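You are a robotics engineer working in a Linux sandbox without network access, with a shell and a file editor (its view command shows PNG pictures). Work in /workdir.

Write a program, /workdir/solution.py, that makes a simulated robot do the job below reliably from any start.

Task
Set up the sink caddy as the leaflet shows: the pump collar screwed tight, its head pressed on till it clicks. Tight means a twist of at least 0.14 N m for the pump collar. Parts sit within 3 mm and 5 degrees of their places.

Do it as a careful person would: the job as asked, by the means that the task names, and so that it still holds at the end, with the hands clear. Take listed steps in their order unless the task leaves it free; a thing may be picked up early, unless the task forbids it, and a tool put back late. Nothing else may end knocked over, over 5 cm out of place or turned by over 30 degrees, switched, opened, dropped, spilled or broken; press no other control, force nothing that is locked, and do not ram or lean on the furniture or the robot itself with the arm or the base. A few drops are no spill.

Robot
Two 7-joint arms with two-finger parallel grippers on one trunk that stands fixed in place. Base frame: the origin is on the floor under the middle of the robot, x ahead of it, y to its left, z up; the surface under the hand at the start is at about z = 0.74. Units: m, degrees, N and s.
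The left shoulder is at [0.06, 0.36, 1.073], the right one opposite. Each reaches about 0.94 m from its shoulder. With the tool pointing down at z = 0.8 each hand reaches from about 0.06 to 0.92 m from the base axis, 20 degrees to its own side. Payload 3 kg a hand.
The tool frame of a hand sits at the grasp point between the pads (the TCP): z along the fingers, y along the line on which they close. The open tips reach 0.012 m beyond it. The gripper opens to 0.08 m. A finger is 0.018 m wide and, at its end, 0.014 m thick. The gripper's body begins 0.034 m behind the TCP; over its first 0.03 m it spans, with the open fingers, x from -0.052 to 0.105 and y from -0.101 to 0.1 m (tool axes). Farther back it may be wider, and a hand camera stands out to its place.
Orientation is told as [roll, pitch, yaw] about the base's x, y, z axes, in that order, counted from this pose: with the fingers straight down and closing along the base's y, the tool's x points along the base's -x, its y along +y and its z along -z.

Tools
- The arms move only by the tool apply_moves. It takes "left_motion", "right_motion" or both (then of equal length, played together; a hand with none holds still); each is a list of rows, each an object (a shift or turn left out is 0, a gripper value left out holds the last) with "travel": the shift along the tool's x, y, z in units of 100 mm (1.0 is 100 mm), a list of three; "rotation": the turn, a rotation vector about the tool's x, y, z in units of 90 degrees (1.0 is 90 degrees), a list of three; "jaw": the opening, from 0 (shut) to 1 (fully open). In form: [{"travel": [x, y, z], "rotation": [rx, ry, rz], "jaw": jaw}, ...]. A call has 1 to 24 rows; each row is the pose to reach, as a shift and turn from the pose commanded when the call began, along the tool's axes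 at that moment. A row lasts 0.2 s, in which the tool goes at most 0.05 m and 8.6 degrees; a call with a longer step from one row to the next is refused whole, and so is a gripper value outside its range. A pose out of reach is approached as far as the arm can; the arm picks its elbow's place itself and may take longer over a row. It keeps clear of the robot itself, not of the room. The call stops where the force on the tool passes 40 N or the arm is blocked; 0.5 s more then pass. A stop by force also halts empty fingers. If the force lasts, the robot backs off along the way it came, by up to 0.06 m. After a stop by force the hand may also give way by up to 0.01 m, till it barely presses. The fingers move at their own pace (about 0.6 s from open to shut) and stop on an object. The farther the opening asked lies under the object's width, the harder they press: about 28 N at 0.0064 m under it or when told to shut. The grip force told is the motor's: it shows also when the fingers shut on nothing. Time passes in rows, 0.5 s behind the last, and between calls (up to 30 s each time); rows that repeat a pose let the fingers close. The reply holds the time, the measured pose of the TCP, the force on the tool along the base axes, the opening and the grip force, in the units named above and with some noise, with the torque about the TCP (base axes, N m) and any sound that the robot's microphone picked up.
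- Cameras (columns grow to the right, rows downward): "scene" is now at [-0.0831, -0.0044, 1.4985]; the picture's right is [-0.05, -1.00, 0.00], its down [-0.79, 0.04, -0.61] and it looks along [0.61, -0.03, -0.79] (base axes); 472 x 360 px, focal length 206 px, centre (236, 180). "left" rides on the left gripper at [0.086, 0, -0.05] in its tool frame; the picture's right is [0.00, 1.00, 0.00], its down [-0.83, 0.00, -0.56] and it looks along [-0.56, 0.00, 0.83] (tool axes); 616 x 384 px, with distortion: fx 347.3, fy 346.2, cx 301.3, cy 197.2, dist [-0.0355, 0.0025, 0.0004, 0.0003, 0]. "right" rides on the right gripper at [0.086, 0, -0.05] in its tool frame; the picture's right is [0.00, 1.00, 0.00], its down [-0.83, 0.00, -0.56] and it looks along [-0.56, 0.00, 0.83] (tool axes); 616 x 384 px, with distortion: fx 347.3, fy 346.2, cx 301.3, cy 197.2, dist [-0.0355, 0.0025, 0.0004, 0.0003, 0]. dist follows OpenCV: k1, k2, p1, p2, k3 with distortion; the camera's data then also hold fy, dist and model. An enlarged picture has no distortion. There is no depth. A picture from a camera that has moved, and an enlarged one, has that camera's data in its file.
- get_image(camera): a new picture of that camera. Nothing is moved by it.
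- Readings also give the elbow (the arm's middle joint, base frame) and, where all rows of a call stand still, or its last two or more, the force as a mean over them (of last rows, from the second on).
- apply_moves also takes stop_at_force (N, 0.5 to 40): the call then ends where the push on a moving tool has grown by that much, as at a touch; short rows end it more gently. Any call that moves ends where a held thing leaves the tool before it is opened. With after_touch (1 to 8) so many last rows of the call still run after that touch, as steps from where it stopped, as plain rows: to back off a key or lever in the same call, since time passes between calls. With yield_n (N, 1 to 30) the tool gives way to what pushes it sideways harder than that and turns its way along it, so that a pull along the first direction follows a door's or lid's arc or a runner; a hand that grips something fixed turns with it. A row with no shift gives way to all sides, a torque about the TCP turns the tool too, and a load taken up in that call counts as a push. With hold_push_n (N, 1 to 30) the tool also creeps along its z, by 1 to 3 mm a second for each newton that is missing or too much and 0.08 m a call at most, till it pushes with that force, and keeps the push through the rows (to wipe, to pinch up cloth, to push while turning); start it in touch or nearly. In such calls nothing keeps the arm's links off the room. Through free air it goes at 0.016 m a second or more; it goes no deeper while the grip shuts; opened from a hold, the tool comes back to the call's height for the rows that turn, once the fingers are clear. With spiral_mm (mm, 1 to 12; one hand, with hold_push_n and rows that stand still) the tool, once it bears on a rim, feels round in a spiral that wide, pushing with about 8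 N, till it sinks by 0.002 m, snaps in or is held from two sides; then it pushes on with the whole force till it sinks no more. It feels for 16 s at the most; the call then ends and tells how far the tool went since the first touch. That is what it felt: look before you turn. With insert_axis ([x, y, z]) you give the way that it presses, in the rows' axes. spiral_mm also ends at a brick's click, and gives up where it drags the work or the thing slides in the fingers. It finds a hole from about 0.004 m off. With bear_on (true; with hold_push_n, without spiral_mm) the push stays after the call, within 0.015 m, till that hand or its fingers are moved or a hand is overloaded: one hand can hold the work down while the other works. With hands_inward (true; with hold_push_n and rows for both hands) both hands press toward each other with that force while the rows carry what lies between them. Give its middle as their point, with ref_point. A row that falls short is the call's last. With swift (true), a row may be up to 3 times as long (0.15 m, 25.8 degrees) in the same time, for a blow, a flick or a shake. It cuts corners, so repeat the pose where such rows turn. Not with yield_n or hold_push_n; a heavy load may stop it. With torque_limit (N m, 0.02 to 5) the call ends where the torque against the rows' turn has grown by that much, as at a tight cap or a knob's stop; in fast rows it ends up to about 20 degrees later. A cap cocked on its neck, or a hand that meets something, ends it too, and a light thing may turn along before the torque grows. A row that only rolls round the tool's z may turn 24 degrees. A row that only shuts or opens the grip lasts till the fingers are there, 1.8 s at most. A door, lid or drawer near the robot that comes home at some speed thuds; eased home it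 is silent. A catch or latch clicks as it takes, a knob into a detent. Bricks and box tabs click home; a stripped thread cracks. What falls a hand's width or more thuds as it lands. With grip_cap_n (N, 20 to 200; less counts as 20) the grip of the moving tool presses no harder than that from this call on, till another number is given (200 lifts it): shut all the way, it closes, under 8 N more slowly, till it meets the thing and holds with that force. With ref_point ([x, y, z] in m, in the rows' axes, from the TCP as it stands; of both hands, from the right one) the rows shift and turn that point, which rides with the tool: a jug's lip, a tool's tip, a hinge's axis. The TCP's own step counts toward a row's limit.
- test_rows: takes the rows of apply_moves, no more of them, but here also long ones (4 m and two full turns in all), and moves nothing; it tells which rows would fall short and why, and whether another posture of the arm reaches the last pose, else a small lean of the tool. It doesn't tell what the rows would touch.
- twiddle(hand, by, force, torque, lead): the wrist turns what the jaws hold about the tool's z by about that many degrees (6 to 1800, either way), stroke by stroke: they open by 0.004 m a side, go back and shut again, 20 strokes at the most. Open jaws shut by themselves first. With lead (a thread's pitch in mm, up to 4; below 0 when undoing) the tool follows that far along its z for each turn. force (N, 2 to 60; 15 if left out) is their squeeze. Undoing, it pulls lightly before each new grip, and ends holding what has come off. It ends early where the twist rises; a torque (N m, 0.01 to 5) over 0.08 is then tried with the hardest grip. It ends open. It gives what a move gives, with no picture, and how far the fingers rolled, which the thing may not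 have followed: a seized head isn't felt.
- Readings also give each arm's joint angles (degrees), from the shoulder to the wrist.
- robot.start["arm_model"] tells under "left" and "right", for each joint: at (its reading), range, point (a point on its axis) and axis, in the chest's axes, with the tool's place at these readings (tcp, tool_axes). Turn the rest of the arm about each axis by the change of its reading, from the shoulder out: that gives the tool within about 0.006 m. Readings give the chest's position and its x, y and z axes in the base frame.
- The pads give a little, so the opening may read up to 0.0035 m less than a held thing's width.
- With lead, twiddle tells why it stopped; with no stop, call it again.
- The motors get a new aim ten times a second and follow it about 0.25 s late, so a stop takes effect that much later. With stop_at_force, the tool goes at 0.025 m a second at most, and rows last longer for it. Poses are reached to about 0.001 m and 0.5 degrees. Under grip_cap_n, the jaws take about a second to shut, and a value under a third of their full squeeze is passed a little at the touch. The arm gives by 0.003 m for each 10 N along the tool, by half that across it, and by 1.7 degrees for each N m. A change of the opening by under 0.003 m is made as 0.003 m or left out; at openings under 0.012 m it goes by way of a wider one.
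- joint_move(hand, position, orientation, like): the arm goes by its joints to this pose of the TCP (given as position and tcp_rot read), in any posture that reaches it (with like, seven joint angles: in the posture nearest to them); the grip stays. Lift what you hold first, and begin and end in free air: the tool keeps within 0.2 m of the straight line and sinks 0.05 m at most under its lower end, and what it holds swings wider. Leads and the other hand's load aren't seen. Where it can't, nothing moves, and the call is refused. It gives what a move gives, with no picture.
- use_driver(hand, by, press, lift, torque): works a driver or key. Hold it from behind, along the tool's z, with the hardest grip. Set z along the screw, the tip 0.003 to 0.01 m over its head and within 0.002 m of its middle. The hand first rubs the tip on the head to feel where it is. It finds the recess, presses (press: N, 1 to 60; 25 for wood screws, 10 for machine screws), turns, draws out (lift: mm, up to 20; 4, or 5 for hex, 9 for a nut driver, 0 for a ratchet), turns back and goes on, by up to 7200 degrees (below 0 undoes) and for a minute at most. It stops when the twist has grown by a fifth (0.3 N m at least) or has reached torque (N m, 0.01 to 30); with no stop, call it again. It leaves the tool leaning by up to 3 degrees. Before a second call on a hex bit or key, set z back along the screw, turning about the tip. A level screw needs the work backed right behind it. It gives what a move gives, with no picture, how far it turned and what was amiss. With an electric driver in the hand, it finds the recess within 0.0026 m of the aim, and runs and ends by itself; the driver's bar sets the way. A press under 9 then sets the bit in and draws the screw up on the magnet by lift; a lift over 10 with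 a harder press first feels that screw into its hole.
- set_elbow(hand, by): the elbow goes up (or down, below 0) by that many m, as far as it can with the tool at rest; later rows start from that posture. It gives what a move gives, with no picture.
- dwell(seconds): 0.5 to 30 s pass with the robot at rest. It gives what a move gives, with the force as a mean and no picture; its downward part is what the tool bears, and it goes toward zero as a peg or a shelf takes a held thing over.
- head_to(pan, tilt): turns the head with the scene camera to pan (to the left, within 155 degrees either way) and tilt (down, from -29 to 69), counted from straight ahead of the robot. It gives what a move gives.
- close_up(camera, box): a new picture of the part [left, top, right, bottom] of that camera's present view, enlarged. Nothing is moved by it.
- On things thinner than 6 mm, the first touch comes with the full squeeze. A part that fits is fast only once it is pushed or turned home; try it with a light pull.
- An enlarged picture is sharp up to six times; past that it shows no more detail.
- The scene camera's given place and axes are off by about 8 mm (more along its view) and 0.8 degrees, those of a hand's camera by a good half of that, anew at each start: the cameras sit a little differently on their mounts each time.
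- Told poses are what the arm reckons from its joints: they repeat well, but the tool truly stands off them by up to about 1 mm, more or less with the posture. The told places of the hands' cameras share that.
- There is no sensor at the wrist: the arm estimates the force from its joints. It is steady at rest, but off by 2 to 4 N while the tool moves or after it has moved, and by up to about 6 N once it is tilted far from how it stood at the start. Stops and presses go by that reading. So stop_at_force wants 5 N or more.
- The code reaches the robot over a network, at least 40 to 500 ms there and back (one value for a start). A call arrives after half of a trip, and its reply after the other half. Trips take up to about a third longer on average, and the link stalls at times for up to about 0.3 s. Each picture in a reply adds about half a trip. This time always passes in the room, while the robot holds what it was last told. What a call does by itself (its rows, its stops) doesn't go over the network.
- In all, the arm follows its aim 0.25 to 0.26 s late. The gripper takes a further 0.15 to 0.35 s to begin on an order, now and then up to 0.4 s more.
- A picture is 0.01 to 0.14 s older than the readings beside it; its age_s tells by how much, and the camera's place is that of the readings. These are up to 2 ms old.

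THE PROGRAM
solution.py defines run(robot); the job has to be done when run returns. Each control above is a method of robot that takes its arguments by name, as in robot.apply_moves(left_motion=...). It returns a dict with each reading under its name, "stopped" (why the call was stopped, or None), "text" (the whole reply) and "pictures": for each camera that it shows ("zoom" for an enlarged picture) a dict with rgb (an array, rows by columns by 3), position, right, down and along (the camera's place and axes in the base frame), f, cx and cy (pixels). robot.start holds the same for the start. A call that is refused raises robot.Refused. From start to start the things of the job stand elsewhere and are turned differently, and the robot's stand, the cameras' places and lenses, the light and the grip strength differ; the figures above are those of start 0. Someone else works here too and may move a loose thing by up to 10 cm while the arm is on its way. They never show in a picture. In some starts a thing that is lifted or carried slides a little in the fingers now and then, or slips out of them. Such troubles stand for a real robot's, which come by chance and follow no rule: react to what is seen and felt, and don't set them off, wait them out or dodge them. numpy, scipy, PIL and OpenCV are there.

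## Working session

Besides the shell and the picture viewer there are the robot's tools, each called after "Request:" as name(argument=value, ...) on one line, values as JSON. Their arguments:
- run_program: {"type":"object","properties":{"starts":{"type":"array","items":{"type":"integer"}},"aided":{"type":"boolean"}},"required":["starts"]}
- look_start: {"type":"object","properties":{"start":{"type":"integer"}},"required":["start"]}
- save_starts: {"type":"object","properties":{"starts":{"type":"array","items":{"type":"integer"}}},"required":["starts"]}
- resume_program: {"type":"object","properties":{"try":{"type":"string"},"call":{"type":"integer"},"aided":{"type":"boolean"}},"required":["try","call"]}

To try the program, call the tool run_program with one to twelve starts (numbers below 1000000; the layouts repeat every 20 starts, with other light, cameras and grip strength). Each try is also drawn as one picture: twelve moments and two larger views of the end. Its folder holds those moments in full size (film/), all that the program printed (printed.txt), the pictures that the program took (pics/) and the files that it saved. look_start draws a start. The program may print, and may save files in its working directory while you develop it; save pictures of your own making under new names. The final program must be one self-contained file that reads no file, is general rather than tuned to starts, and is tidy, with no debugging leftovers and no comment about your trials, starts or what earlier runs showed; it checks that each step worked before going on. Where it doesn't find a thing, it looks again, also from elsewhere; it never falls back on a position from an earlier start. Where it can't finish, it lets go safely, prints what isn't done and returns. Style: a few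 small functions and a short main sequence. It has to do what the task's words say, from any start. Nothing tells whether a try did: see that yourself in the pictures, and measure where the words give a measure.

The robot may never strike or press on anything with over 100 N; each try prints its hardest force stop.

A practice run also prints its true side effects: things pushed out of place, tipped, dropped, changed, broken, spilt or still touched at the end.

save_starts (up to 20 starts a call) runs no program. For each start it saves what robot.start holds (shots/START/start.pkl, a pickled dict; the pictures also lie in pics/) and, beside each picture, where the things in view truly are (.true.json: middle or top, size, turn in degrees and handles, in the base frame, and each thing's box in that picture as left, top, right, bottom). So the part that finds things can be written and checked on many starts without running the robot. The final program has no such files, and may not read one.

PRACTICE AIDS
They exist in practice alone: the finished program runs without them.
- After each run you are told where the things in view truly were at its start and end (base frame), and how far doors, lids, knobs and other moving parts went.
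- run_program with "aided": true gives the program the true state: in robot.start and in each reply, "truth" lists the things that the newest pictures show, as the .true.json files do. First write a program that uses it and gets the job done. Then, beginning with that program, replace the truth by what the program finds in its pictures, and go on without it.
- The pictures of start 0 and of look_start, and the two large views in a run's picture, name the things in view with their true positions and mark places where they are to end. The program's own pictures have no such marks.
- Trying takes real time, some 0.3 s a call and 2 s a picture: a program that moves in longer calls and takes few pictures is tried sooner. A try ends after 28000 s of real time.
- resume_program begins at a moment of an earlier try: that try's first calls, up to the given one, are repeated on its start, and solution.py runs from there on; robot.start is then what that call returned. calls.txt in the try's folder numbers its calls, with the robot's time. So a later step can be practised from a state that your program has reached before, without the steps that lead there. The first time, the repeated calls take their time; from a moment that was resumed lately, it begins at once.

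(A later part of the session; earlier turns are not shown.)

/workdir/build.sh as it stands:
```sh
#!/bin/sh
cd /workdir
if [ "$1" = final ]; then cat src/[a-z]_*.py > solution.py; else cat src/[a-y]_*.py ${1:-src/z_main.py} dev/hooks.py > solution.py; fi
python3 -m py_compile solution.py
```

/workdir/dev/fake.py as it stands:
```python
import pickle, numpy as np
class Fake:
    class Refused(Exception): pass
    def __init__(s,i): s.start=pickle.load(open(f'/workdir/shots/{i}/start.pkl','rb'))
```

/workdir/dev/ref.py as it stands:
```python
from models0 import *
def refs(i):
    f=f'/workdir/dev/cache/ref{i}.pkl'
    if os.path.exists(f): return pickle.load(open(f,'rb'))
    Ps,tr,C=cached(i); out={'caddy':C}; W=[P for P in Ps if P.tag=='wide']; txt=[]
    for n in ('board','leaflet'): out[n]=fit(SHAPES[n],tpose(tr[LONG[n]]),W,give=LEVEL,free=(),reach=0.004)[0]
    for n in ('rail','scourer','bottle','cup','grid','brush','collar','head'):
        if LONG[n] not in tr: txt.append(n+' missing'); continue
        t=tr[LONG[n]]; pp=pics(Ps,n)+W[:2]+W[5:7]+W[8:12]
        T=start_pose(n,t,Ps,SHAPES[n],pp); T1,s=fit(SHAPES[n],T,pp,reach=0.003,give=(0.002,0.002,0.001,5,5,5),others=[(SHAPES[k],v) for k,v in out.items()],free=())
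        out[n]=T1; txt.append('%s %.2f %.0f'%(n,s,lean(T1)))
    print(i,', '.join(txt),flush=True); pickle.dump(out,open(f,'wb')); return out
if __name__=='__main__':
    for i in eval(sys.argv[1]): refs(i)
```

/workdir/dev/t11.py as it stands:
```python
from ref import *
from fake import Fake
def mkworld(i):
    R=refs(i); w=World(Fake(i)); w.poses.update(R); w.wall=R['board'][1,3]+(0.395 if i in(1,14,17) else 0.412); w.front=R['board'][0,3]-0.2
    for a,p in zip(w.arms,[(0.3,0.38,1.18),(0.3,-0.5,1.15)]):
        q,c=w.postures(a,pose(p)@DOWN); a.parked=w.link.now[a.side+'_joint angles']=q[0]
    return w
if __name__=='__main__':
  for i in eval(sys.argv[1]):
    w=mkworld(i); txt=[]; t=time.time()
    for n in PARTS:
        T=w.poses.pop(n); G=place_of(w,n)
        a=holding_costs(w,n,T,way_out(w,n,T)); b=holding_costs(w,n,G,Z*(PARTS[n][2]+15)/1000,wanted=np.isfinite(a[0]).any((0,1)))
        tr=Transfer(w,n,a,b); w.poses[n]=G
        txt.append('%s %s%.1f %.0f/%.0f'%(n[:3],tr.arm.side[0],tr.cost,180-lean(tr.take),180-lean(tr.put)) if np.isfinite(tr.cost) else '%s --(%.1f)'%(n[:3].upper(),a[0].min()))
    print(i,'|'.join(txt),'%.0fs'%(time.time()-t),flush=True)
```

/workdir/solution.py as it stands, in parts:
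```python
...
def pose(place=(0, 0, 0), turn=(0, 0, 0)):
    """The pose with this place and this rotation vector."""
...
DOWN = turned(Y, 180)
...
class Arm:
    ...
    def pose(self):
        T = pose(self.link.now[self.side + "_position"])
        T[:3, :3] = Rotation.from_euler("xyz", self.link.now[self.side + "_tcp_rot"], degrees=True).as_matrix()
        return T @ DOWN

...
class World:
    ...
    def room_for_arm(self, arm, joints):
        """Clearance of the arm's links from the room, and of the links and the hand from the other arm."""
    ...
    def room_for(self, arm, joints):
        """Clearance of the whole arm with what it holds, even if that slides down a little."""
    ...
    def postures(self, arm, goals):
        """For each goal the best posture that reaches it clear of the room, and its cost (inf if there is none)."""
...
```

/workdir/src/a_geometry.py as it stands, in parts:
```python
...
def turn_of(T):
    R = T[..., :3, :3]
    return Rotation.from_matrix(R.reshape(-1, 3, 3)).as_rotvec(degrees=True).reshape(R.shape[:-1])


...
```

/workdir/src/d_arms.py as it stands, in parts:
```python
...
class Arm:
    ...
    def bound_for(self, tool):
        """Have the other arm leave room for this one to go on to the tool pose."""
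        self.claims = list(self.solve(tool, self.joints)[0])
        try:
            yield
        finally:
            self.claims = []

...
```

```bash
cd /workdir; grep -n -A4 "^_home = is_home" solution.py; cat dev/t14.py; cat dev/lg.sh; cat dev/p.sh; cat dev/ed.py
```

```text
2172:_home = is_home
2173-def is_home(world, name, T, leeway=1.0, fastened=False):
2174-    r = _home(world, name, T, leeway, fastened); g = nearest(name, T, place_of(world, name, fastened)); m = pose(SHAPES[name].middle); d = inv(g @ m) @ T @ m
2175-    note("home" if leeway == 1.5 else "HOME", name, r, np.round(1000 * d[:3, 3], 1), np.round(turn_of(d), 1)); return r
2176-_lower = lower
from t11 import *
import resource
def whole(w):
    txt=[]; t=time.time()
    for n in PARTS:
        for k in range(5):
            try: p=plan(w,n)
            except Trouble as e: txt.append('FAIL %s'%e); break
            h=p.take; r=clearance(w,h.tool[None],p.width,h.shift,(p.name,))[0]
            txt.append('%s %s w%.0f %.0f/%.0f'%(p.name[:3],p.arm.side[0],1000*p.width,180-lean(p.take.tool),180-lean(p.take.tool if p.put.tool is None else p.put.tool))+(' r%.1f'%(1000*r))*int(r<0.007)+('' if p.kind=='insert' else ' %s%.0f'%(p.kind,lean(p.put.T)))); w.poses[p.name]=p.put.T
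            if p.kind=='insert': break
        else: txt.append('FAIL loop')
        w.poses[n]=place_of(w,n); w.placed.append(n)
    return '|'.join(txt)+' %.0fs %dMB'%(time.time()-t,resource.getrusage(0).ru_maxrss>>10)
if __name__=='__main__':
    for i in eval(sys.argv[1]): print(i,whole(mkworld(i)),flush=True)
#!/bin/sh
grep -E "PLAN|short|HOME|home|TROUBLE|noway|heard|twidd|END|STOCK \[|Error|limit at" /workdir/runs/$1/log.txt | grep -vE "HOME .* False .*[0-9]{2}\.[0-9].*\] \[" | cut -c1-${2:-150} | sed -e 's/, /,/g' -e "s/{'by.*} p/p/"
#!/bin/sh
awk -v a=$2 -v b=$3 '{n=substr($2,2)+0; if(n>=a&&n<=b)print}' /workdir/runs/$1/log.txt | grep -E "${4:-.}" | sed -e 's/, /,/g' -e 's/  */ /g' -e 's/^ *[0-9.]* //' | cut -c1-${5:-135}
def sub(f,a,b,n=1):
    f='/workdir/src/'+f; s=open(f).read(); assert a in s,(f,a); open(f,'w').write(s.replace(a,b) if n==0 else s.replace(a,b,n))
def cut(f,a,b,new):
    f='/workdir/src/'+f; s=open(f).read(); i=s.index(a); j=s.index(b,i) if b else len(s); open(f,'w').write(s[:i]+new+s[j:])
A,B,C,D,E,F,G,H,Zm='a_geometry.py b_models.py c_vision.py d_arms.py e_finding.py f_planning.py g_looking.py h_actions.py z_main.py'.split()
```

```bash
cd /workdir; python3 - <<'E'
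s=open('dev/hooks.py').read()
s=s.replace('''np.round(turn_of(d), 1)); return r
_lower''','''np.round(turn_of(d), 1))
    return r
_lower''')
open('dev/hooks.py','w').write(s)
E
grep -n -A5 "^_home = is_home" dev/hooks.py; cat dev/t11.py | head -30; cat dev/lib.py | head -60
./build.sh; cd dev; export OPENBLAS_NUM_THREADS=1; (timeout 500 python3 t14.py "range(1,20,4)" > /tmp/a.txt 2>&1 &  timeout 500 python3 t14.py "range(3,20,4)" > /tmp/b.txt 2>&1; wait); cat /tmp/a.txt /tmp/b.txt
```

```text
65:_home = is_home
66-def is_home(world, name, T, leeway=1.0, fastened=False):
67-    r = _home(world, name, T, leeway, fastened); g = nearest(name, T, place_of(world, name, fastened)); m = pose(SHAPES[name].middle); d = inv(g @ m) @ T @ m
68-    if __import__("sys")._getframe(1).f_code.co_name in ("seat", "seen_home"): note("home" if leeway == 1.5 else "HOME", name, r, np.round(1000 * d[:3, 3], 1), np.round(turn_of(d), 1))
69-    return r
70-_lower = lower
from ref import *
from fake import Fake
def mkworld(i):
    R=refs(i); w=World(Fake(i)); w.poses.update(R); w.wall=R['board'][1,3]+(0.395 if i in(1,14,17) else 0.412); w.front=R['board'][0,3]-0.2
    for a,p in zip(w.arms,[(0.3,0.38,1.18),(0.3,-0.5,1.15)]):
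        q,c=w.postures(a,pose(p)@DOWN); a.parked=w.link.now[a.side+'_joint angles']=q[0]
    return w
if __name__=='__main__':
  for i in eval(sys.argv[1]):
    w=mkworld(i); txt=[]; t=time.time()
    for n in PARTS:
        T=w.poses.pop(n); G=place_of(w,n)
        a=holding_costs(w,n,T,way_out(w,n,T)); b=holding_costs(w,n,G,Z*(PARTS[n][2]+15)/1000,wanted=np.isfinite(a[0]).any((0,1)))
        tr=Transfer(w,n,a,b); w.poses[n]=G
        txt.append('%s %s%.1f %.0f/%.0f'%(n[:3],tr.arm.side[0],tr.cost,180-lean(tr.take),180-lean(tr.put)) if np.isfinite(tr.cost) else '%s --(%.1f)'%(n[:3].upper(),a[0].min()))
    print(i,'|'.join(txt),'%.0fs'%(time.time()-t),flush=True)
import sys,glob,os,pickle,time
for _f in sorted(glob.glob(os.environ.get('SRC','/workdir/src')+'/[a-y]_*.py')): exec(compile(open(_f).read(),_f,'exec'))
from util import loaddata, save, truth
from mont import mont
np.set_printoptions(precision=4,suppress=True,linewidth=160)
def rundir(i): return sorted(glob.glob(f'/workdir/runs/009_start{i}')+glob.glob(f'/workdir/runs/010_start{i}'))[0]
CAMERA = frame((0.0863, 0, -0.051), (-0.5616, 0, 0.8274), (-0.8274, 0, -0.5616))
def dataset(d):
    d=rundir(d) if isinstance(d,int) else d; D=loaddata(d if d.startswith('/') else '/workdir/runs/'+d); arms={k:Mount(MOUNT,CAMERA) for k in('left','right')}; out=[]
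    for p in D['pics']:
        if p['cam']=='scene': continue
        tool=p['tool'] if 'tool' in p else out[-1].tool
        sc=[(FINGER,tool@pose(Y*0.04)),(FINGER,tool@turned(Z,180)@pose(Y*0.04))]
        P=Picture(p,tool,arms[p['cam']],out[-1].drift if out and p['tag']!='wide' else Slack(DRIFT),sc); P.tag=p['tag']; P.cam=p['cam']; P.rgb=p['rgb']; out.append(P)
    return out,D['truth'],arms
def tpose(t,z=None):
    c=list(t['centre']); c[2]=t['foot_top_z'][0] if z is None else z
    return pose(c,(0,0,t['yaw']))
def draw(P,items,scale=1,others=()):
    im=cv2.resize(P.rgb,None,fx=scale,fy=scale,interpolation=cv2.INTER_CUBIC)
    for shape,T in items:
        pts,_=shape.outline(carry(inv(T),P.camera[:3,3])[0]); pts=carry(T,pts)
        pts=pts[~P.hidden(pts,others)]
        for u in (P.pixels(pts)+0.5)*scale-0.5: cv2.circle(im,tuple(int(round(x*8)) for x in u),6,(0,255,0),-1,cv2.LINE_AA,3)
    return im[:,:,::-1]
def plane(P,T,x0,x1,y0,y1,res,grid=10):
    """picture resampled on the xy plane of T, mm units, y up"""
    xs,ys=np.meshgrid(np.arange(x0,x1,res),np.arange(y1,y0,-res))
    im=sample(P.rgb,P.pixels(carry(T,np.stack([xs,ys,0*xs],-1).reshape(-1,3)/1000).reshape(xs.shape+(3,)))).copy()
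    o=im.copy()
    for x in np.arange(np.ceil(x0/grid)*grid,x1,grid):
        u=int(round((x-x0)/res)); cv2.line(o,(u,0),(u,9999),(0,255,255),1); cv2.putText(im,'%g'%x,(u+1,10),0,0.35,(0,255,0),1); cv2.putText(o,'%g'%x,(u+1,10),0,0.35,(0,255,0),1)
    for y in np.arange(np.ceil(y0/grid)*grid,y1,grid):
        v=int(round((y1-y)/res)); cv2.line(o,(0,v),(9999,v),(0,255,255),1); cv2.putText(im,'%g'%y,(1,v-1),0,0.35,(0,255,0),1); cv2.putText(o,'%g'%y,(1,v-1),0,0.35,(0,255,0),1)
    return cv2.addWeighted(im,0.7,o,0.3,0)[:,:,::-1]
LONG=dict(caddy='sink caddy',rail='cloth rail',grid='drip grid',scourer='pink scourer',cup='brush cup',brush='palm brush',bottle='amber bottle',collar='pump collar',head='pump head',board='caddy parts board',leaflet='caddy leaflet')
def calibrated(d):
    Ps,tr,arms=dataset(d); S=[P for P in Ps if P.tag=='sink caddy']
    T,s=fit(SHAPES['caddy'],tpose(tr['sink caddy']),S,reach=0.012,give=LEVEL,free=list(arms.values())+[P.drift for P in S])
    return Ps,tr,T
def pics(Ps,n): return [P for P in Ps if P.tag==LONG[n]]
def facing(P,c,axis):
    """plane through c that holds axis (as x) and faces the camera"""
    v=P.camera[:3,3]-c; axis=unit(np.array(axis,float)); n=unit(v-axis*(v@axis)); return frame(c,n,np.cross(n,axis))
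def cached(i):
    f=f'/workdir/dev/cache/cal{i}.pkl'
    Ps,tr,arms=dataset(i)
    if not os.path.exists(f):
        Ps,tr,T=calibrated(i); os.makedirs('/workdir/dev/cache',exist_ok=True)
        pickle.dump(([P.mount.offset for P in Ps],T),open(f,'wb')); Ps,tr,arms=dataset(i)
    off,T=pickle.load(open(f,'rb'))
    for P,o in zip(Ps,off): P.mount.add(o-P.mount.offset)
    return Ps,tr,T
def set_table(Ps):
    for P in Ps[:2]: note_table_colour(P)
def old_set_table(Ps):
    for P in Ps:
        if P.tag=='wide' and not hasattr(P.mount,'table_colour'):
            P.mount.table_colour=np.zeros(3,np.float32)
            g=np.stack(np.meshgrid(np.arange(0.42,0.8,0.01),np.arange(-0.6,0.5,0.01),[0.74]),-1).reshape(-1,3); g=g[~P.hidden(g)]
1 bot r w50 16/0|col r w33 15/0 set down90|col r w33 45/45|hea r w25 2/0|gri l w38 0/0 set down0|gri r w3 0/0|sco r w30 30/30 set down0|sco r w68 0/0|cup r w54 0/0|bru r w30 0/0|rai r w8 30/30 72s 251MB
5 bot r w50 0/0|col l w18 15/45 set down90|col r w33 30/60|hea l w25 13/15|gri r w3 0/0|sco r w30 0/0 set down0|sco r w68 0/0|cup r w54 0/0|bru r w30 44/45|rai l w8 15/15 62s 263MB
9 bot l w50 0/0|col l w33 15/90|hea l w25 3/0|gri l w3 26/0|sco l w30 15/15 set down0|sco r w68 0/0|cup r w54 21/0|bru r w30 15/15|rai l w8 15/15 46s 263MB
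13 bot r w50 45/45|col r w33 46/45|hea l w25 3/0 r5.3 set down0|hea r w25 0/0|gri r w3 15/15 set down0|gri r w3 0/0|sco r w30 15/15 set down0|sco r w68 0/0|cup l w54 0/0 set down0|cup r w54 0/0|bru r w30 1/0|rai l w8 15/15 75s 263MB
17 bot r w50 1/0|col r w33 15/90|hea l w25 16/15|gri l w3 13/15 set down0|gri r w3 0/0|sco r w30 0/0 set down0|sco r w68 0/0|cup r w54 0/0|bru r w30 30/30|rai l w8 15/15 45s 266MB
3 bot l w50 0/0|col r w6 17/15 r6.3 set down90|col r w33 45/45|hea r w25 1/0|gri l w3 0/0 r3.0|sco r w30 15/15 set down0|sco r w68 0/0|cup r w54 0/0|bru l w30 15/75|rai l w8 0/0 70s 246MB
7 bot l w50 1/0|col l w18 0/0 r4.0 set down90|col r w33 45/45|hea r w25 2/0|gri r w3 9/0|sco r w30 0/0 set down0|sco r w68 15/15|cup r w54 15/0|bru r w30 0/0|rai l w8 0/0 60s 255MB
11 bot r w50 1/0|col r w6 5/0 set down90|col r w33 45/45|hea r w25 1/0|gri l w3 0/0|sco r w30 1/0 set down0|sco r w68 15/15|cup r w54 0/0|bru l w30 14/15|rai r w8 15/15 66s 255MB
15 bot l w50 0/0|col l w33 1/90|hea l w25 28/30|gri l w38 15/15 set down0|gri l w3 0/0|sco r w30 0/0 set down0|sco r w68 0/0|cup r w54 0/0|bru l w30 0/0|rai l w8 0/0 42s 255MB
19 bot l w50 1/0|col r w33 29/60|hea r w25 3/0|gri l w3 1/0|sco r w30 30/30 set down0|sco r w68 0/0|cup r w54 0/0|bru l w30 1/0 set down90|bru r w30 45/45|rai l w8 15/15 54s 259MB
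```

```bash
cd /workdir/dev; export OPENBLAS_NUM_THREADS=1; cat > t90.py <<'E'
from t11 import *
w=mkworld(1); l,r=w.arms
tool=pose((0.5,0.0,0.9))@DOWN
print(w.room_for_arm(l,l.joints[None]))
with r.bound_for(tool):
    print(len(r.claims), w.room_for_arm(l,l.joints[None]), w.room_for(l,l.joints), w.postures(l,pose((0.5,0.1,0.9))@DOWN)[1], w.postures(l,pose((0.5,0.3,0.9))@DOWN)[1])
print(w.postures(l,pose((0.5,0.1,0.9))@DOWN)[1])
E
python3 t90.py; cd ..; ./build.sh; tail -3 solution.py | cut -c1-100
```

```text
[0.048]
1 [0.048] [0.048] [inf] [0.1666]
[0.2723]
    except Exception: _log.write(_tb.format_exc()); print(_tb.format_exc().splitlines()[-1])
    w = _W[0]; note("END", w.placed, w.fastened, "cpu %.0f" % _tm.process_time(), "MB", __import__("
    _pk.dump(dict(pics=_pics, mounts={a.side: (a.mount.offset, a.mount.table_colour, a.mount.base) f
```

Request:
run_program(starts=[60,61,62,63,64,65,66,67,68,69,70,71])

```text
start 60: the program ran to its end; ended at 1473 s after 843 calls; force stops 0; side effects: none; picture: runs/029_start60/film.png
truly, at the start (base frame, m): sink caddy middle [0.568, -0.198, 0.757], turned -83.0 degrees; cloth rail middle [0.605, 0.23, 0.822], turned 0.0 degrees; drip grid middle [0.387, 0.215, 0.761], turned -160.0 degrees; pink scourer middle [0.505, 0.245, 0.797], turned -90.0 degrees; brush cup middle [0.418, 0.068, 0.759], turned 46.0 degrees; palm brush middle [0.654, 0.26, 0.778], turned -122.0 degrees; amber bottle middle [0.515, 0.048, 0.801], turned 81.0 degrees; pump collar middle [0.705, 0.049, 0.756], turned 158.0 degrees; pump head middle [0.46, -0.072, 0.752], turned -1.0 degrees; caddy parts board middle [0.535, 0.15, 0.789], turned -90.0 degrees
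truly, at the end (base frame, m): sink caddy middle [0.568, -0.198, 0.757], turned -83.0 degrees; cloth rail middle [0.618, -0.192, 0.824], turned 7.0 degrees; drip grid middle [0.558, -0.198, 0.775], turned 97.0 degrees; pink scourer middle [0.557, -0.199, 0.804], turned -83.0 degrees; brush cup middle [0.567, -0.278, 0.773], turned 94.0 degrees; palm brush middle [0.567, -0.278, 0.797], turned 71.0 degrees; amber bottle middle [0.549, -0.119, 0.803], turned 97.0 degrees; pump collar middle [0.549, -0.119, 0.826], turned 53.0 degrees; pump head middle [0.534, -0.121, 0.882], turned -83.0 degrees

start 61: the program ran to its end; ended at 1594 s after 862 calls; force stops 0; side effects: none; picture: runs/029_start61/film.png
truly, at the start (base frame, m): sink caddy middle [0.648, -0.238, 0.757], turned -98.0 degrees; cloth rail middle [0.719, 0.237, 0.822], turned -9.0 degrees; drip grid middle [0.656, 0.34, 0.773], turned 180.0 degrees; pink scourer middle [0.623, 0.267, 0.797], turned -99.0 degrees; brush cup middle [0.494, 0.007, 0.759], turned -2.0 degrees; palm brush middle [0.649, 0.04, 0.79], turned -178.0 degrees; amber bottle middle [0.521, 0.249, 0.794], turned -28.0 degrees; pump collar middle [0.746, -0.251, 0.756], turned -119.0 degrees; pump head middle [0.705, 0.033, 0.763], turned 171.0 degrees; caddy parts board middle [0.638, 0.169, 0.789], turned -99.0 degrees; caddy leaflet middle [0.939, -0.056, 0.873], turned -89.0 degrees
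truly, at the end (base frame, m): sink caddy middle [0.648, -0.238, 0.757], turned -98.0 degrees; cloth rail middle [0.697, -0.245, 0.824], turned -8.0 degrees; drip grid middle [0.636, -0.236, 0.775], turned 82.0 degrees; pink scourer middle [0.638, -0.236, 0.804], turned -99.0 degrees; brush cup middle [0.627, -0.316, 0.773], turned 40.0 degrees; palm brush middle [0.627, -0.316, 0.797], turned 139.0 degrees; amber bottle middle [0.648, -0.157, 0.803], turned -8.0 degrees; pump collar middle [0.648, -0.157, 0.826], turned -49.0 degrees; pump head middle [0.633, -0.155, 0.881], turned -98.0 degrees

start 62: the program ran to its end; ended at 1668 s after 842 calls; force stops 0; side effects: none; picture: runs/029_start62/film.png
truly, at the start (base frame, m): sink caddy middle [0.579, -0.226, 0.757], turned -100.0 degrees; cloth rail middle [0.655, 0.23, 0.822], turned 0.0 degrees; drip grid middle [0.498, 0.317, 0.773], turned -107.0 degrees; pink scourer middle [0.555, 0.245, 0.797], turned -90.0 degrees; brush cup middle [0.567, 0.098, 0.771], turned 33.0 degrees; palm brush middle [0.714, -0.1, 0.778], turned 101.0 degrees; amber bottle middle [0.45, 0.026, 0.789], turned 55.0 degrees; pump collar middle [0.753, 0.229, 0.756], turned -130.0 degrees; pump head middle [0.455, 0.149, 0.751], turned -92.0 degrees; caddy parts board middle [0.585, 0.15, 0.789], turned -90.0 degrees; caddy leaflet middle [0.89, -0.08, 0.873], turned -88.0 degrees
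truly, at the end (base frame, m): sink caddy middle [0.579, -0.226, 0.757], turned -100.0 degrees; cloth rail middle [0.628, -0.235, 0.824], turned -10.0 degrees; drip grid middle [0.568, -0.225, 0.775], turned 80.0 degrees; pink scourer middle [0.568, -0.223, 0.804], turned -101.0 degrees; brush cup middle [0.554, -0.303, 0.773], turned -65.0 degrees; palm brush middle [0.553, -0.303, 0.797], turned 39.0 degrees; amber bottle middle [0.583, -0.145, 0.803], turned 80.0 degrees; pump collar middle [0.583, -0.145, 0.826], turned 45.0 degrees; pump head middle [0.568, -0.142, 0.881], turned -100.0 degrees
the head is not where it was

start 63: the program ran to its end; ended at 1735 s after 878 calls; force stops 0; side effects: none; picture: runs/029_start63/film.png
truly, at the start (base frame, m): sink caddy middle [0.616, -0.156, 0.757], turned -89.0 degrees; cloth rail middle [0.655, 0.28, 0.822], turned 0.0 degrees; drip grid middle [0.723, 0.224, 0.761], turned -53.0 degrees; pink scourer middle [0.555, 0.295, 0.797], turned -90.0 degrees; brush cup middle [0.48, -0.046, 0.759], turned 19.0 degrees; palm brush middle [0.431, 0.368, 0.761], turned 84.0 degrees; amber bottle middle [0.576, 0.128, 0.801], turned 95.0 degrees; pump collar middle [0.643, 0.143, 0.767], turned 143.0 degrees; pump head middle [0.474, 0.108, 0.751], turned 63.0 degrees; caddy parts board middle [0.585, 0.2, 0.789], turned -90.0 degrees; caddy leaflet middle [0.891, -0.032, 0.873], turned -90.0 degrees
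truly, at the end (base frame, m): sink caddy middle [0.616, -0.156, 0.757], turned -89.0 degrees; cloth rail middle [0.666, -0.156, 0.824], turned 1.0 degrees; drip grid middle [0.606, -0.157, 0.775], turned -90.0 degrees; pink scourer middle [0.606, -0.156, 0.804], turned -90.0 degrees; brush cup middle [0.606, -0.236, 0.773], turned 120.0 degrees; palm brush middle [0.606, -0.236, 0.797], turned -64.0 degrees; amber bottle middle [0.605, -0.076, 0.803], turned 1.0 degrees; pump collar middle [0.605, -0.076, 0.826], turned -43.0 degrees; pump head middle [0.59, -0.076, 0.882], turned -90.0 degrees

start 64: the program ran to its end; ended at 1482 s after 817 calls; force stops 0; side effects: none; picture: runs/029_start64/film.png
truly, at the start (base frame, m): sink caddy middle [0.605, -0.21, 0.757], turned -90.0 degrees; cloth rail middle [0.655, 0.23, 0.822], turned 0.0 degrees; drip grid middle [0.511, 0.356, 0.772], turned -30.0 degrees; pink scourer middle [0.555, 0.245, 0.797], turned -90.0 degrees; brush cup middle [0.444, 0.049, 0.759], turned -57.0 degrees; palm brush middle [0.514, 0.147, 0.79], turned -34.0 degrees; amber bottle middle [0.75, 0.005, 0.766], turned -69.0 degrees; pump collar middle [0.49, -0.079, 0.756], turned -48.0 degrees; pump head middle [0.71, 0.191, 0.751], turned 93.0 degrees; caddy parts board middle [0.585, 0.15, 0.789], turned -90.0 degrees; caddy leaflet middle [0.897, -0.053, 0.873], turned -91.0 degrees
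truly, at the end (base frame, m): sink caddy middle [0.605, -0.21, 0.757], turned -90.0 degrees; cloth rail middle [0.655, -0.21, 0.824], turned 0.0 degrees; drip grid middle [0.593, -0.21, 0.775], turned 90.0 degrees; pink scourer middle [0.594, -0.209, 0.804], turned -90.0 degrees; brush cup middle [0.594, -0.29, 0.773], turned -14.0 degrees; palm brush middle [0.594, -0.289, 0.797], turned -50.0 degrees; amber bottle middle [0.595, -0.13, 0.803], turned 90.0 degrees; pump collar middle [0.595, -0.13, 0.826], turned -30.0 degrees; pump head middle [0.58, -0.13, 0.881], turned -90.0 degrees

start 65: the program ran to its end; ended at 1697 s after 939 calls; force stops 1, the hardest at 40 N; side effects: none; picture: runs/029_start65/film.png
truly, at the start (base frame, m): sink caddy middle [0.594, -0.216, 0.757], turned -83.0 degrees; cloth rail middle [0.655, 0.23, 0.822], turned 0.0 degrees; drip grid middle [0.44, 0.249, 0.761], turned 48.0 degrees; pink scourer middle [0.555, 0.245, 0.797], turned -90.0 degrees; brush cup middle [0.512, -0.017, 0.771], turned -63.0 degrees; palm brush middle [0.424, 0.146, 0.762], turned -84.0 degrees; amber bottle middle [0.725, 0.026, 0.789], turned 134.0 degrees; pump collar middle [0.707, 0.306, 0.756], turned -71.0 degrees; pump head middle [0.717, 0.159, 0.751], turned -22.0 degrees; caddy parts board middle [0.585, 0.15, 0.789], turned -90.0 degrees; caddy leaflet middle [0.887, -0.079, 0.873], turned -88.0 degrees
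truly, at the end (base frame, m): sink caddy middle [0.594, -0.216, 0.757], turned -83.0 degrees; cloth rail middle [0.644, -0.209, 0.824], turned 7.0 degrees; drip grid middle [0.583, -0.217, 0.775], turned -83.0 degrees; pink scourer middle [0.584, -0.216, 0.804], turned -83.0 degrees; brush cup middle [0.593, -0.296, 0.773], turned -21.0 degrees; palm brush middle [0.593, -0.296, 0.797], turned -127.0 degrees; amber bottle middle [0.574, -0.138, 0.803], turned -173.0 degrees; pump collar middle [0.574, -0.138, 0.826], turned 58.0 degrees; pump head middle [0.56, -0.14, 0.881], turned -83.0 degrees
the collar is not where it was
the scourer slipped out of the fingers

start 66: the program ran to its end; ended at 1316 s after 752 calls; force stops 0; side effects: none; picture: runs/029_start66/film.png
truly, at the start (base frame, m): sink caddy middle [0.559, -0.135, 0.757], turned -108.0 degrees; cloth rail middle [0.605, 0.33, 0.822], turned 0.0 degrees; drip grid middle [0.516, 0.512, 0.761], turned 111.0 degrees; pink scourer middle [0.505, 0.345, 0.797], turned -90.0 degrees; brush cup middle [0.402, 0.202, 0.759], turned -156.0 degrees; palm brush middle [0.564, 0.44, 0.79], turned -93.0 degrees; amber bottle middle [0.618, 0.084, 0.801], turned 45.0 degrees; pump collar middle [0.528, 0.058, 0.767], turned -87.0 degrees; pump head middle [0.627, 0.171, 0.763], turned 91.0 degrees; caddy parts board middle [0.535, 0.25, 0.789], turned -90.0 degrees; caddy leaflet middle [0.863, 0.019, 0.873], turned -92.0 degrees
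truly, at the end (base frame, m): sink caddy middle [0.559, -0.135, 0.757], turned -108.0 degrees; cloth rail middle [0.606, -0.151, 0.824], turned -18.0 degrees; drip grid middle [0.549, -0.132, 0.775], turned -108.0 degrees; pink scourer middle [0.549, -0.131, 0.804], turned -108.0 degrees; brush cup middle [0.524, -0.208, 0.773], turned -137.0 degrees; palm brush middle [0.524, -0.208, 0.797], turned 135.0 degrees; amber bottle middle [0.573, -0.056, 0.803], turned 72.0 degrees; pump collar middle [0.573, -0.056, 0.826], turned 47.0 degrees; pump head middle [0.559, -0.051, 0.882], turned -108.0 degrees

start 67: the program ran to its end; ended at 2347 s after 1012 calls; force stops 0; side effects: none; picture: runs/029_start67/film.png
truly, at the start (base frame, m): sink caddy middle [0.562, -0.172, 0.757], turned -59.0 degrees; cloth rail middle [0.605, 0.28, 0.822], turned 0.0 degrees; drip grid middle [0.657, 0.132, 0.768], turned -62.0 degrees; pink scourer middle [0.505, 0.295, 0.797], turned -90.0 degrees; brush cup middle [0.649, 0.045, 0.765], turned -70.0 degrees; palm brush middle [0.447, 0.14, 0.79], turned -56.0 degrees; amber bottle middle [0.674, 0.296, 0.789], turned -69.0 degrees; pump collar middle [0.672, 0.209, 0.756], turned 74.0 degrees; pump head middle [0.52, 0.067, 0.763], turned -57.0 degrees; caddy parts board middle [0.535, 0.2, 0.789], turned -90.0 degrees; caddy leaflet middle [0.835, -0.056, 0.873], turned -88.0 degrees
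truly, at the end (base frame, m): sink caddy middle [0.562, -0.172, 0.757], turned -59.0 degrees; cloth rail middle [0.605, -0.146, 0.824], turned 31.0 degrees; drip grid middle [0.553, -0.177, 0.775], turned 121.0 degrees; pink scourer middle [0.552, -0.178, 0.804], turned -59.0 degrees; brush cup middle [0.594, -0.246, 0.773], turned -8.0 degrees; palm brush middle [0.593, -0.246, 0.797], turned -40.0 degrees; amber bottle middle [0.512, -0.108, 0.803], turned 31.0 degrees; pump collar middle [0.512, -0.108, 0.826], turned 19.0 degrees; pump head middle [0.499, -0.115, 0.881], turned -61.0 degrees
the collar would not go in

start 68: the program ran to its end; ended at 1480 s after 850 calls; force stops 0; side effects: none; picture: runs/029_start68/film.png
truly, at the start (base frame, m): sink caddy middle [0.52, -0.232, 0.757], turned -81.0 degrees; cloth rail middle [0.555, 0.23, 0.822], turned 0.0 degrees; drip grid middle [0.364, 0.359, 0.768], turned -106.0 degrees; pink scourer middle [0.455, 0.245, 0.797], turned -90.0 degrees; brush cup middle [0.473, 0.379, 0.759], turned -82.0 degrees; palm brush middle [0.613, 0.277, 0.778], turned -107.0 degrees; amber bottle middle [0.512, 0.038, 0.801], turned -126.0 degrees; pump collar middle [0.631, 0.061, 0.755], turned -36.0 degrees; pump head middle [0.621, -0.063, 0.751], turned 72.0 degrees; caddy parts board middle [0.485, 0.15, 0.789], turned -90.0 degrees; caddy leaflet middle [0.795, -0.094, 0.873], turned -87.0 degrees
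truly, at the end (base frame, m): sink caddy middle [0.52, -0.232, 0.757], turned -81.0 degrees; cloth rail middle [0.569, -0.224, 0.824], turned 9.0 degrees; drip grid middle [0.509, -0.234, 0.775], turned 99.0 degrees; pink scourer middle [0.509, -0.233, 0.804], turned -82.0 degrees; brush cup middle [0.522, -0.313, 0.773], turned 134.0 degrees; palm brush middle [0.521, -0.313, 0.797], turned 56.0 degrees; amber bottle middle [0.497, -0.155, 0.803], turned -171.0 degrees; pump collar middle [0.497, -0.155, 0.826], turned -127.0 degrees; pump head middle [0.482, -0.157, 0.881], turned -82.0 degrees

start 69: the program ran to its end; ended at 1440 s after 820 calls; force stops 1, the hardest at 40 N; side effects: none; picture: runs/029_start69/film.png
truly, at the start (base frame, m): sink caddy middle [0.681, -0.11, 0.757], turned -93.0 degrees; cloth rail middle [0.755, 0.33, 0.822], turned 0.0 degrees; drip grid middle [0.596, 0.472, 0.767], turned 119.0 degrees; pink scourer middle [0.655, 0.345, 0.797], turned -90.0 degrees; brush cup middle [0.582, 0.193, 0.767], turned 47.0 degrees; palm brush middle [0.722, 0.118, 0.79], turned 76.0 degrees; amber bottle middle [0.845, 0.363, 0.789], turned -173.0 degrees; pump collar middle [0.816, 0.041, 0.756], turned 71.0 degrees; pump head middle [0.804, 0.153, 0.751], turned -121.0 degrees; caddy parts board middle [0.685, 0.25, 0.789], turned -90.0 degrees
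truly, at the end (base frame, m): sink caddy middle [0.681, -0.11, 0.757], turned -93.0 degrees; cloth rail middle [0.731, -0.112, 0.824], turned -3.0 degrees; drip grid middle [0.671, -0.109, 0.775], turned 87.0 degrees; pink scourer middle [0.67, -0.109, 0.804], turned -93.0 degrees; brush cup middle [0.666, -0.189, 0.773], turned 12.0 degrees; palm brush middle [0.666, -0.188, 0.797], turned 94.0 degrees; amber bottle middle [0.675, -0.029, 0.803], turned -92.0 degrees; pump collar middle [0.675, -0.029, 0.826], turned -150.0 degrees; pump head middle [0.66, -0.028, 0.882], turned -93.0 degrees

start 70: the program ran to its end; ended at 1917 s after 1007 calls; force stops 0; side effects: none; picture: runs/029_start70/film.png
truly, at the start (base frame, m): sink caddy middle [0.564, -0.109, 0.757], turned -92.0 degrees; cloth rail middle [0.605, 0.33, 0.822], turned 0.0 degrees; drip grid middle [0.393, 0.281, 0.761], turned -74.0 degrees; pink scourer middle [0.505, 0.345, 0.797], turned -90.0 degrees; brush cup middle [0.517, 0.413, 0.771], turned -138.0 degrees; palm brush middle [0.45, -0.005, 0.778], turned 5.0 degrees; amber bottle middle [0.69, 0.037, 0.766], turned -31.0 degrees; pump collar middle [0.657, 0.2, 0.756], turned 71.0 degrees; pump head middle [0.427, 0.094, 0.751], turned -161.0 degrees; caddy parts board middle [0.535, 0.25, 0.789], turned -90.0 degrees; caddy leaflet middle [0.846, 0.011, 0.873], turned -95.0 degrees
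truly, at the end (base frame, m): sink caddy middle [0.564, -0.109, 0.757], turned -92.0 degrees; cloth rail middle [0.614, -0.111, 0.824], turned -2.0 degrees; drip grid middle [0.553, -0.108, 0.775], turned 89.0 degrees; pink scourer middle [0.553, -0.108, 0.804], turned -91.0 degrees; brush cup middle [0.551, -0.187, 0.773], turned -11.0 degrees; palm brush middle [0.551, -0.188, 0.797], turned 32.0 degrees; amber bottle middle [0.556, -0.028, 0.803], turned 89.0 degrees; pump collar middle [0.556, -0.028, 0.826], turned -17.0 degrees; pump head middle [0.541, -0.028, 0.882], turned -91.0 degrees
the bottle slipped out of the fingers
the bottle is not where it was

start 71: the program ran to its end; ended at 1679 s after 959 calls; force stops 2, the hardest at 40 N; side effects: none; picture: runs/029_start71/film.png
truly, at the start (base frame, m): sink caddy middle [0.564, -0.226, 0.757], turned -95.0 degrees; cloth rail middle [0.605, 0.23, 0.822], turned 0.0 degrees; drip grid middle [0.528, 0.325, 0.773], turned -131.0 degrees; pink scourer middle [0.505, 0.245, 0.797], turned -90.0 degrees; brush cup middle [0.413, 0.209, 0.759], turned -74.0 degrees; palm brush middle [0.664, 0.274, 0.778], turned -38.0 degrees; amber bottle middle [0.406, 0.082, 0.789], turned -8.0 degrees; pump collar middle [0.405, 0.282, 0.754], turned -109.0 degrees; pump head middle [0.442, -0.091, 0.751], turned 140.0 degrees; caddy parts board middle [0.535, 0.15, 0.789], turned -90.0 degrees; caddy leaflet middle [0.84, -0.103, 0.873], turned -99.0 degrees
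truly, at the end (base frame, m): sink caddy middle [0.564, -0.226, 0.757], turned -95.0 degrees; cloth rail middle [0.614, -0.231, 0.824], turned -5.0 degrees; drip grid middle [0.553, -0.226, 0.775], turned 85.0 degrees; pink scourer middle [0.552, -0.225, 0.804], turned -96.0 degrees; brush cup middle [0.547, -0.306, 0.773], turned -47.0 degrees; palm brush middle [0.546, -0.305, 0.797], turned 120.0 degrees; amber bottle middle [0.561, -0.145, 0.803], turned -5.0 degrees; pump collar middle [0.561, -0.145, 0.826], turned 117.0 degrees; pump head middle [0.546, -0.144, 0.882], turned -96.0 degrees
the bottle is not where it was
the scourer slipped out of the fingers
```

```bash
cd /workdir; ls runs/029_start60 | head -20; ls runs/029_start60 | wc -l; for s in 60 61 62 63 64 65 66 67 68 69 70 71; do echo "== $s"; grep -E "twidd|snap|TROUBLE|END|Error" runs/029_start$s/log.txt | sed -e 's/, /,/g' -e 's/  */ /g' | sed -e "s/{'by.*} p \[[^]]*\] F \[[^]]*\]//" | cut -c1-230; done
```

```text
calls.txt
data.pkl
film
film.png
log.txt
o015.jpg
o016.jpg
o017.jpg
o018.jpg
o019.jpg
o020.jpg
o021.jpg
o022.jpg
o023.jpg
o024.jpg
o025.jpg
o026.jpg
o027.jpg
o028.jpg
o029.jpg
260
== 60
 587.3 #292 twidd r 0  w 0.0505 0.0 the twist at the wrist rose to the torque asked for {'fingers rolled': 672.0,'strokes': 6}
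 774.6 #396 apply r 24 {'stop_at_force': 28} p [0.5495,-0.1203,0.9046] F [-1.2,-0.9,1.1] w 0.0 17.7 the force on the tool changed by as much as was asked {'heard': 'snap'}
1472.6 #831 END ['bottle','collar','head','grid','scourer','cup','brush','rail'] {'collar','rail','head'} cpu 596 MB 434
== 61
 634.7 #289 twidd r 0  w 0.049 0.0 the twist at the wrist rose to the torque asked for {'fingers rolled': 711.0,'strokes': 7}
 808.6 #383 apply r 24 {'stop_at_force': 28} p [0.65,-0.1571,0.9046] F [0.3,-0.2,2.5] w 0.0 21.6 the force on the tool changed by as much as was asked {'heard': 'snap'}
1593.6 #862 END ['bottle','collar','head','grid','scourer','cup','brush','rail'] {'head','rail','collar'} cpu 605 MB 435
== 62
 601.6 #252 twidd r 0  w 0.0503 0.0 the twist at the wrist rose to the torque asked for {'fingers rolled': 684.0,'strokes': 7}
 649.9 #277 TROUBLE the head is not where it was
 923.0 #401 apply r 24 {'stop_at_force': 28} p [0.5837,-0.1449,0.9048] F [2.2,0.5,0.9] w 0.0 31.3 the force on the tool changed by as much as was asked {'heard': 'snap'}
1668.2 #830 END ['bottle','collar','head','grid','scourer','cup','brush','rail'] {'head','collar','rail'} cpu 629 MB 444
== 63
 659.0 #293 twidd r 0  w 0.0487 0.0 the twist at the wrist rose to the torque asked for {'fingers rolled': 701.0,'strokes': 7}
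 867.0 #390 apply r 24 {'stop_at_force': 28} p [0.6068,-0.0767,0.9048] F [0.2,-1.4,-0.9] w 0.0 33.7 the force on the tool changed by as much as was asked {'heard': 'snap'}
1735.2 #878 END ['bottle','collar','head','grid','scourer','cup','brush','rail'] {'head','collar','rail'} cpu 606 MB 445
== 64
 636.4 #308 twidd r 0  w 0.0505 0.1 the twist at the wrist rose to the torque asked for {'fingers rolled': 711.0,'strokes': 7}
 796.2 #399 apply r 24 {'stop_at_force': 28} p [0.5953,-0.1304,0.9048] F [-0.8,0.3,1.1] w 0.0 28.9 the force on the tool changed by as much as was asked {'heard': 'snap'}
1482.1 #813 END ['bottle','collar','head','grid','scourer','cup','brush','rail'] {'head','collar','rail'} cpu 543 MB 434
== 65
 476.3 #238 TROUBLE the collar is not where it was
 755.5 #354 twidd r 0  w 0.05 0.0 the twist at the wrist rose to the torque asked for {'fingers rolled': 693.0,'strokes': 7}
 939.5 #458 apply r 24 {'stop_at_force': 28} p [0.5756,-0.138,0.9047] F [-1.2,2.9,1.6] w 0.0 34.7 the force on the tool changed by as much as was asked {'heard': 'snap'}
1129.8 #588 TROUBLE the scourer slipped out of the fingers
1697.2 #938 END ['bottle','collar','head','grid','scourer','cup','brush','rail'] {'rail','collar','head'} cpu 636 MB 450
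== 66
 526.5 #253 twidd r 0  w 0.0508 0.1 the twist at the wrist rose to the torque asked for {'fingers rolled': 711.0,'strokes': 7}
 672.1 #346 apply r 24 {'stop_at_force': 28} p [0.5726,-0.0575,0.9047] F [-0.2,0.5,1.9] w 0.0 34.0 the force on the tool changed by as much as was asked {'heard': 'snap'}
1315.9 #752 END ['bottle','collar','head','grid','scourer','cup','brush','rail'] {'head','collar','rail'} cpu 518 MB 448
== 67
 808.0 #332 TROUBLE the collar would not go in
1192.7 #464 twidd r 0  w 0.05 0.1 the twist at the wrist rose to the torque asked for {'fingers rolled': 710.0,'strokes': 7}
1381.0 #557 apply r 24 {'stop_at_force': 28} p [0.512,-0.1078,0.9048] F [-0.5,-0.9,1.4] w 0.0 24.5 the force on the tool changed by as much as was asked {'heard': 'snap'}
2347.2 #1004 END ['bottle','collar','head','grid','scourer','cup','brush','rail'] {'collar','rail','head'} cpu 819 MB 597
== 68
 573.8 #282 twidd r 0  w 0.0507 0.2 the twist at the wrist rose to the torque asked for {'fingers rolled': 693.0,'strokes': 7}
 730.7 #378 apply r 24 {'stop_at_force': 28} p [0.4979,-0.1542,0.905] F [-0.3,1.6,5.8] w 0.0 25.5 the force on the tool changed by as much as was asked {'heard': 'snap'}
1480.3 #846 END ['bottle','collar','head','grid','scourer','cup','brush','rail'] {'collar','rail','head'} cpu 584 MB 431
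== 69
 568.1 #277 twidd r 0  w 0.0505 0.1 the twist at the wrist rose to the torque asked for {'fingers rolled': 693.0,'strokes': 7}
 746.2 #380 apply r 24 {'stop_at_force': 28} p [0.6762,-0.0298,0.9049] F [3.0,-0.2,2.9] w 0.0 25.7 the force on the tool changed by as much as was asked {'heard': 'snap'}
1440.3 #820 END ['bottle','collar','head','grid','scourer','cup','brush','rail'] {'rail','head','collar'} cpu 567 MB 446
== 70
 391.4 #167 TROUBLE the bottle slipped out of the fingers
 503.4 #218 TROUBLE the bottle is not where it was
1011.8 #461 twidd r 0  w 0.0507 0.2 the twist at the wrist rose to the torque asked for {'fingers rolled': 701.0,'strokes': 7}
1161.2 #552 apply r 24 {'stop_at_force': 28} p [0.5572,-0.0275,0.905] F [-1.2,0.3,2.3] w 0.0 19.2 the force on the tool changed by as much as was asked {'heard': 'snap'}
1917.0 #1004 END ['bottle','collar','head','grid','scourer','cup','brush','rail'] {'head','rail','collar'} cpu 724 MB 444
== 71
 259.9 #129 TROUBLE the bottle is not where it was
 699.7 #340 twidd r 0  w 0.0503 0.2 the twist at the wrist rose to the torque asked for {'fingers rolled': 711.0,'strokes': 7}
 863.5 #439 apply r 24 {'stop_at_force': 28} p [0.5605,-0.1456,0.9046] F [-1.2,0.1,0.5] w 0.0 22.7 the force on the tool changed by as much as was asked {'heard': 'snap'}
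1075.1 #578 TROUBLE the scourer slipped out of the fingers
1679.0 #951 END ['bottle','collar','head','grid','scourer','cup','brush','rail'] {'head','collar','rail'} cpu 581 MB 444
```

```bash
cd /workdir; cat runs/029_start60/printed.txt | head; tail -5 runs/029_start60/calls.txt | cut -c1-200; ls dev | tr '\n' ' '; grep -l "truly" -r runs/029_start60 --include=*.txt --include=*.json | head
```

```text
827 1461.5 s joint_move
828 1462.5 s dwell
829 1462.6 s get_image
830 1462.7 s close_up
831 1472.6 s joint_move
all_scene.png basic.py cache carry.py collect1.py collect2.py drop_all.py drop_rail.py drops.py ed.py fake.py hooks.py kin.py leaf.png lg.sh lib.py m.png m2.png m_board.png m_bottle.png m_collar.png m_cup.png m_grid.png m_head.png m_rail.png m_scourer.png models0.py mont.py o1.txt o2.txt p.sh p1.py p10.py p11.py p12.py p13.py p14.py p15.py p16.py p17.py p18.py p19.py p2.py p20.py p21.py p22.py p23.py p3.py p4.py p5.py p6.py p7.py p8.py p9.py parts.png ref.py scores.py slides.py t1.py t10.py t11.py t12.py t13.py t14.py t15.py t16.py t17.py t18.py t19.py t2.py t20.py t21.py t22.py t3.py t30.py t31.py t32.py t33.py t34.py t35.py t36.py t37.py t38.py t39.py t4.py t40.py t41.py t42.py t43.py t44.py t45.py t46.py t47.py t47b.py t48.py t49.py t5.py t50.py t51.py t52.py t53.py t54.py t55.py t56.py t57.py t58.py t59.py t6.py t60.py t61.py t62.py t63.py t64.py t65.py t66.py t67.py t7.py t70.py t71.py t72.py t73.py t74.py t75.py t76.py t77.py t78.py t79.py t8.py t80.py t81.py t82.py t83.py t84.py t85.py t86.py t87.py t9.py t90.py tune.py util.py 
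```

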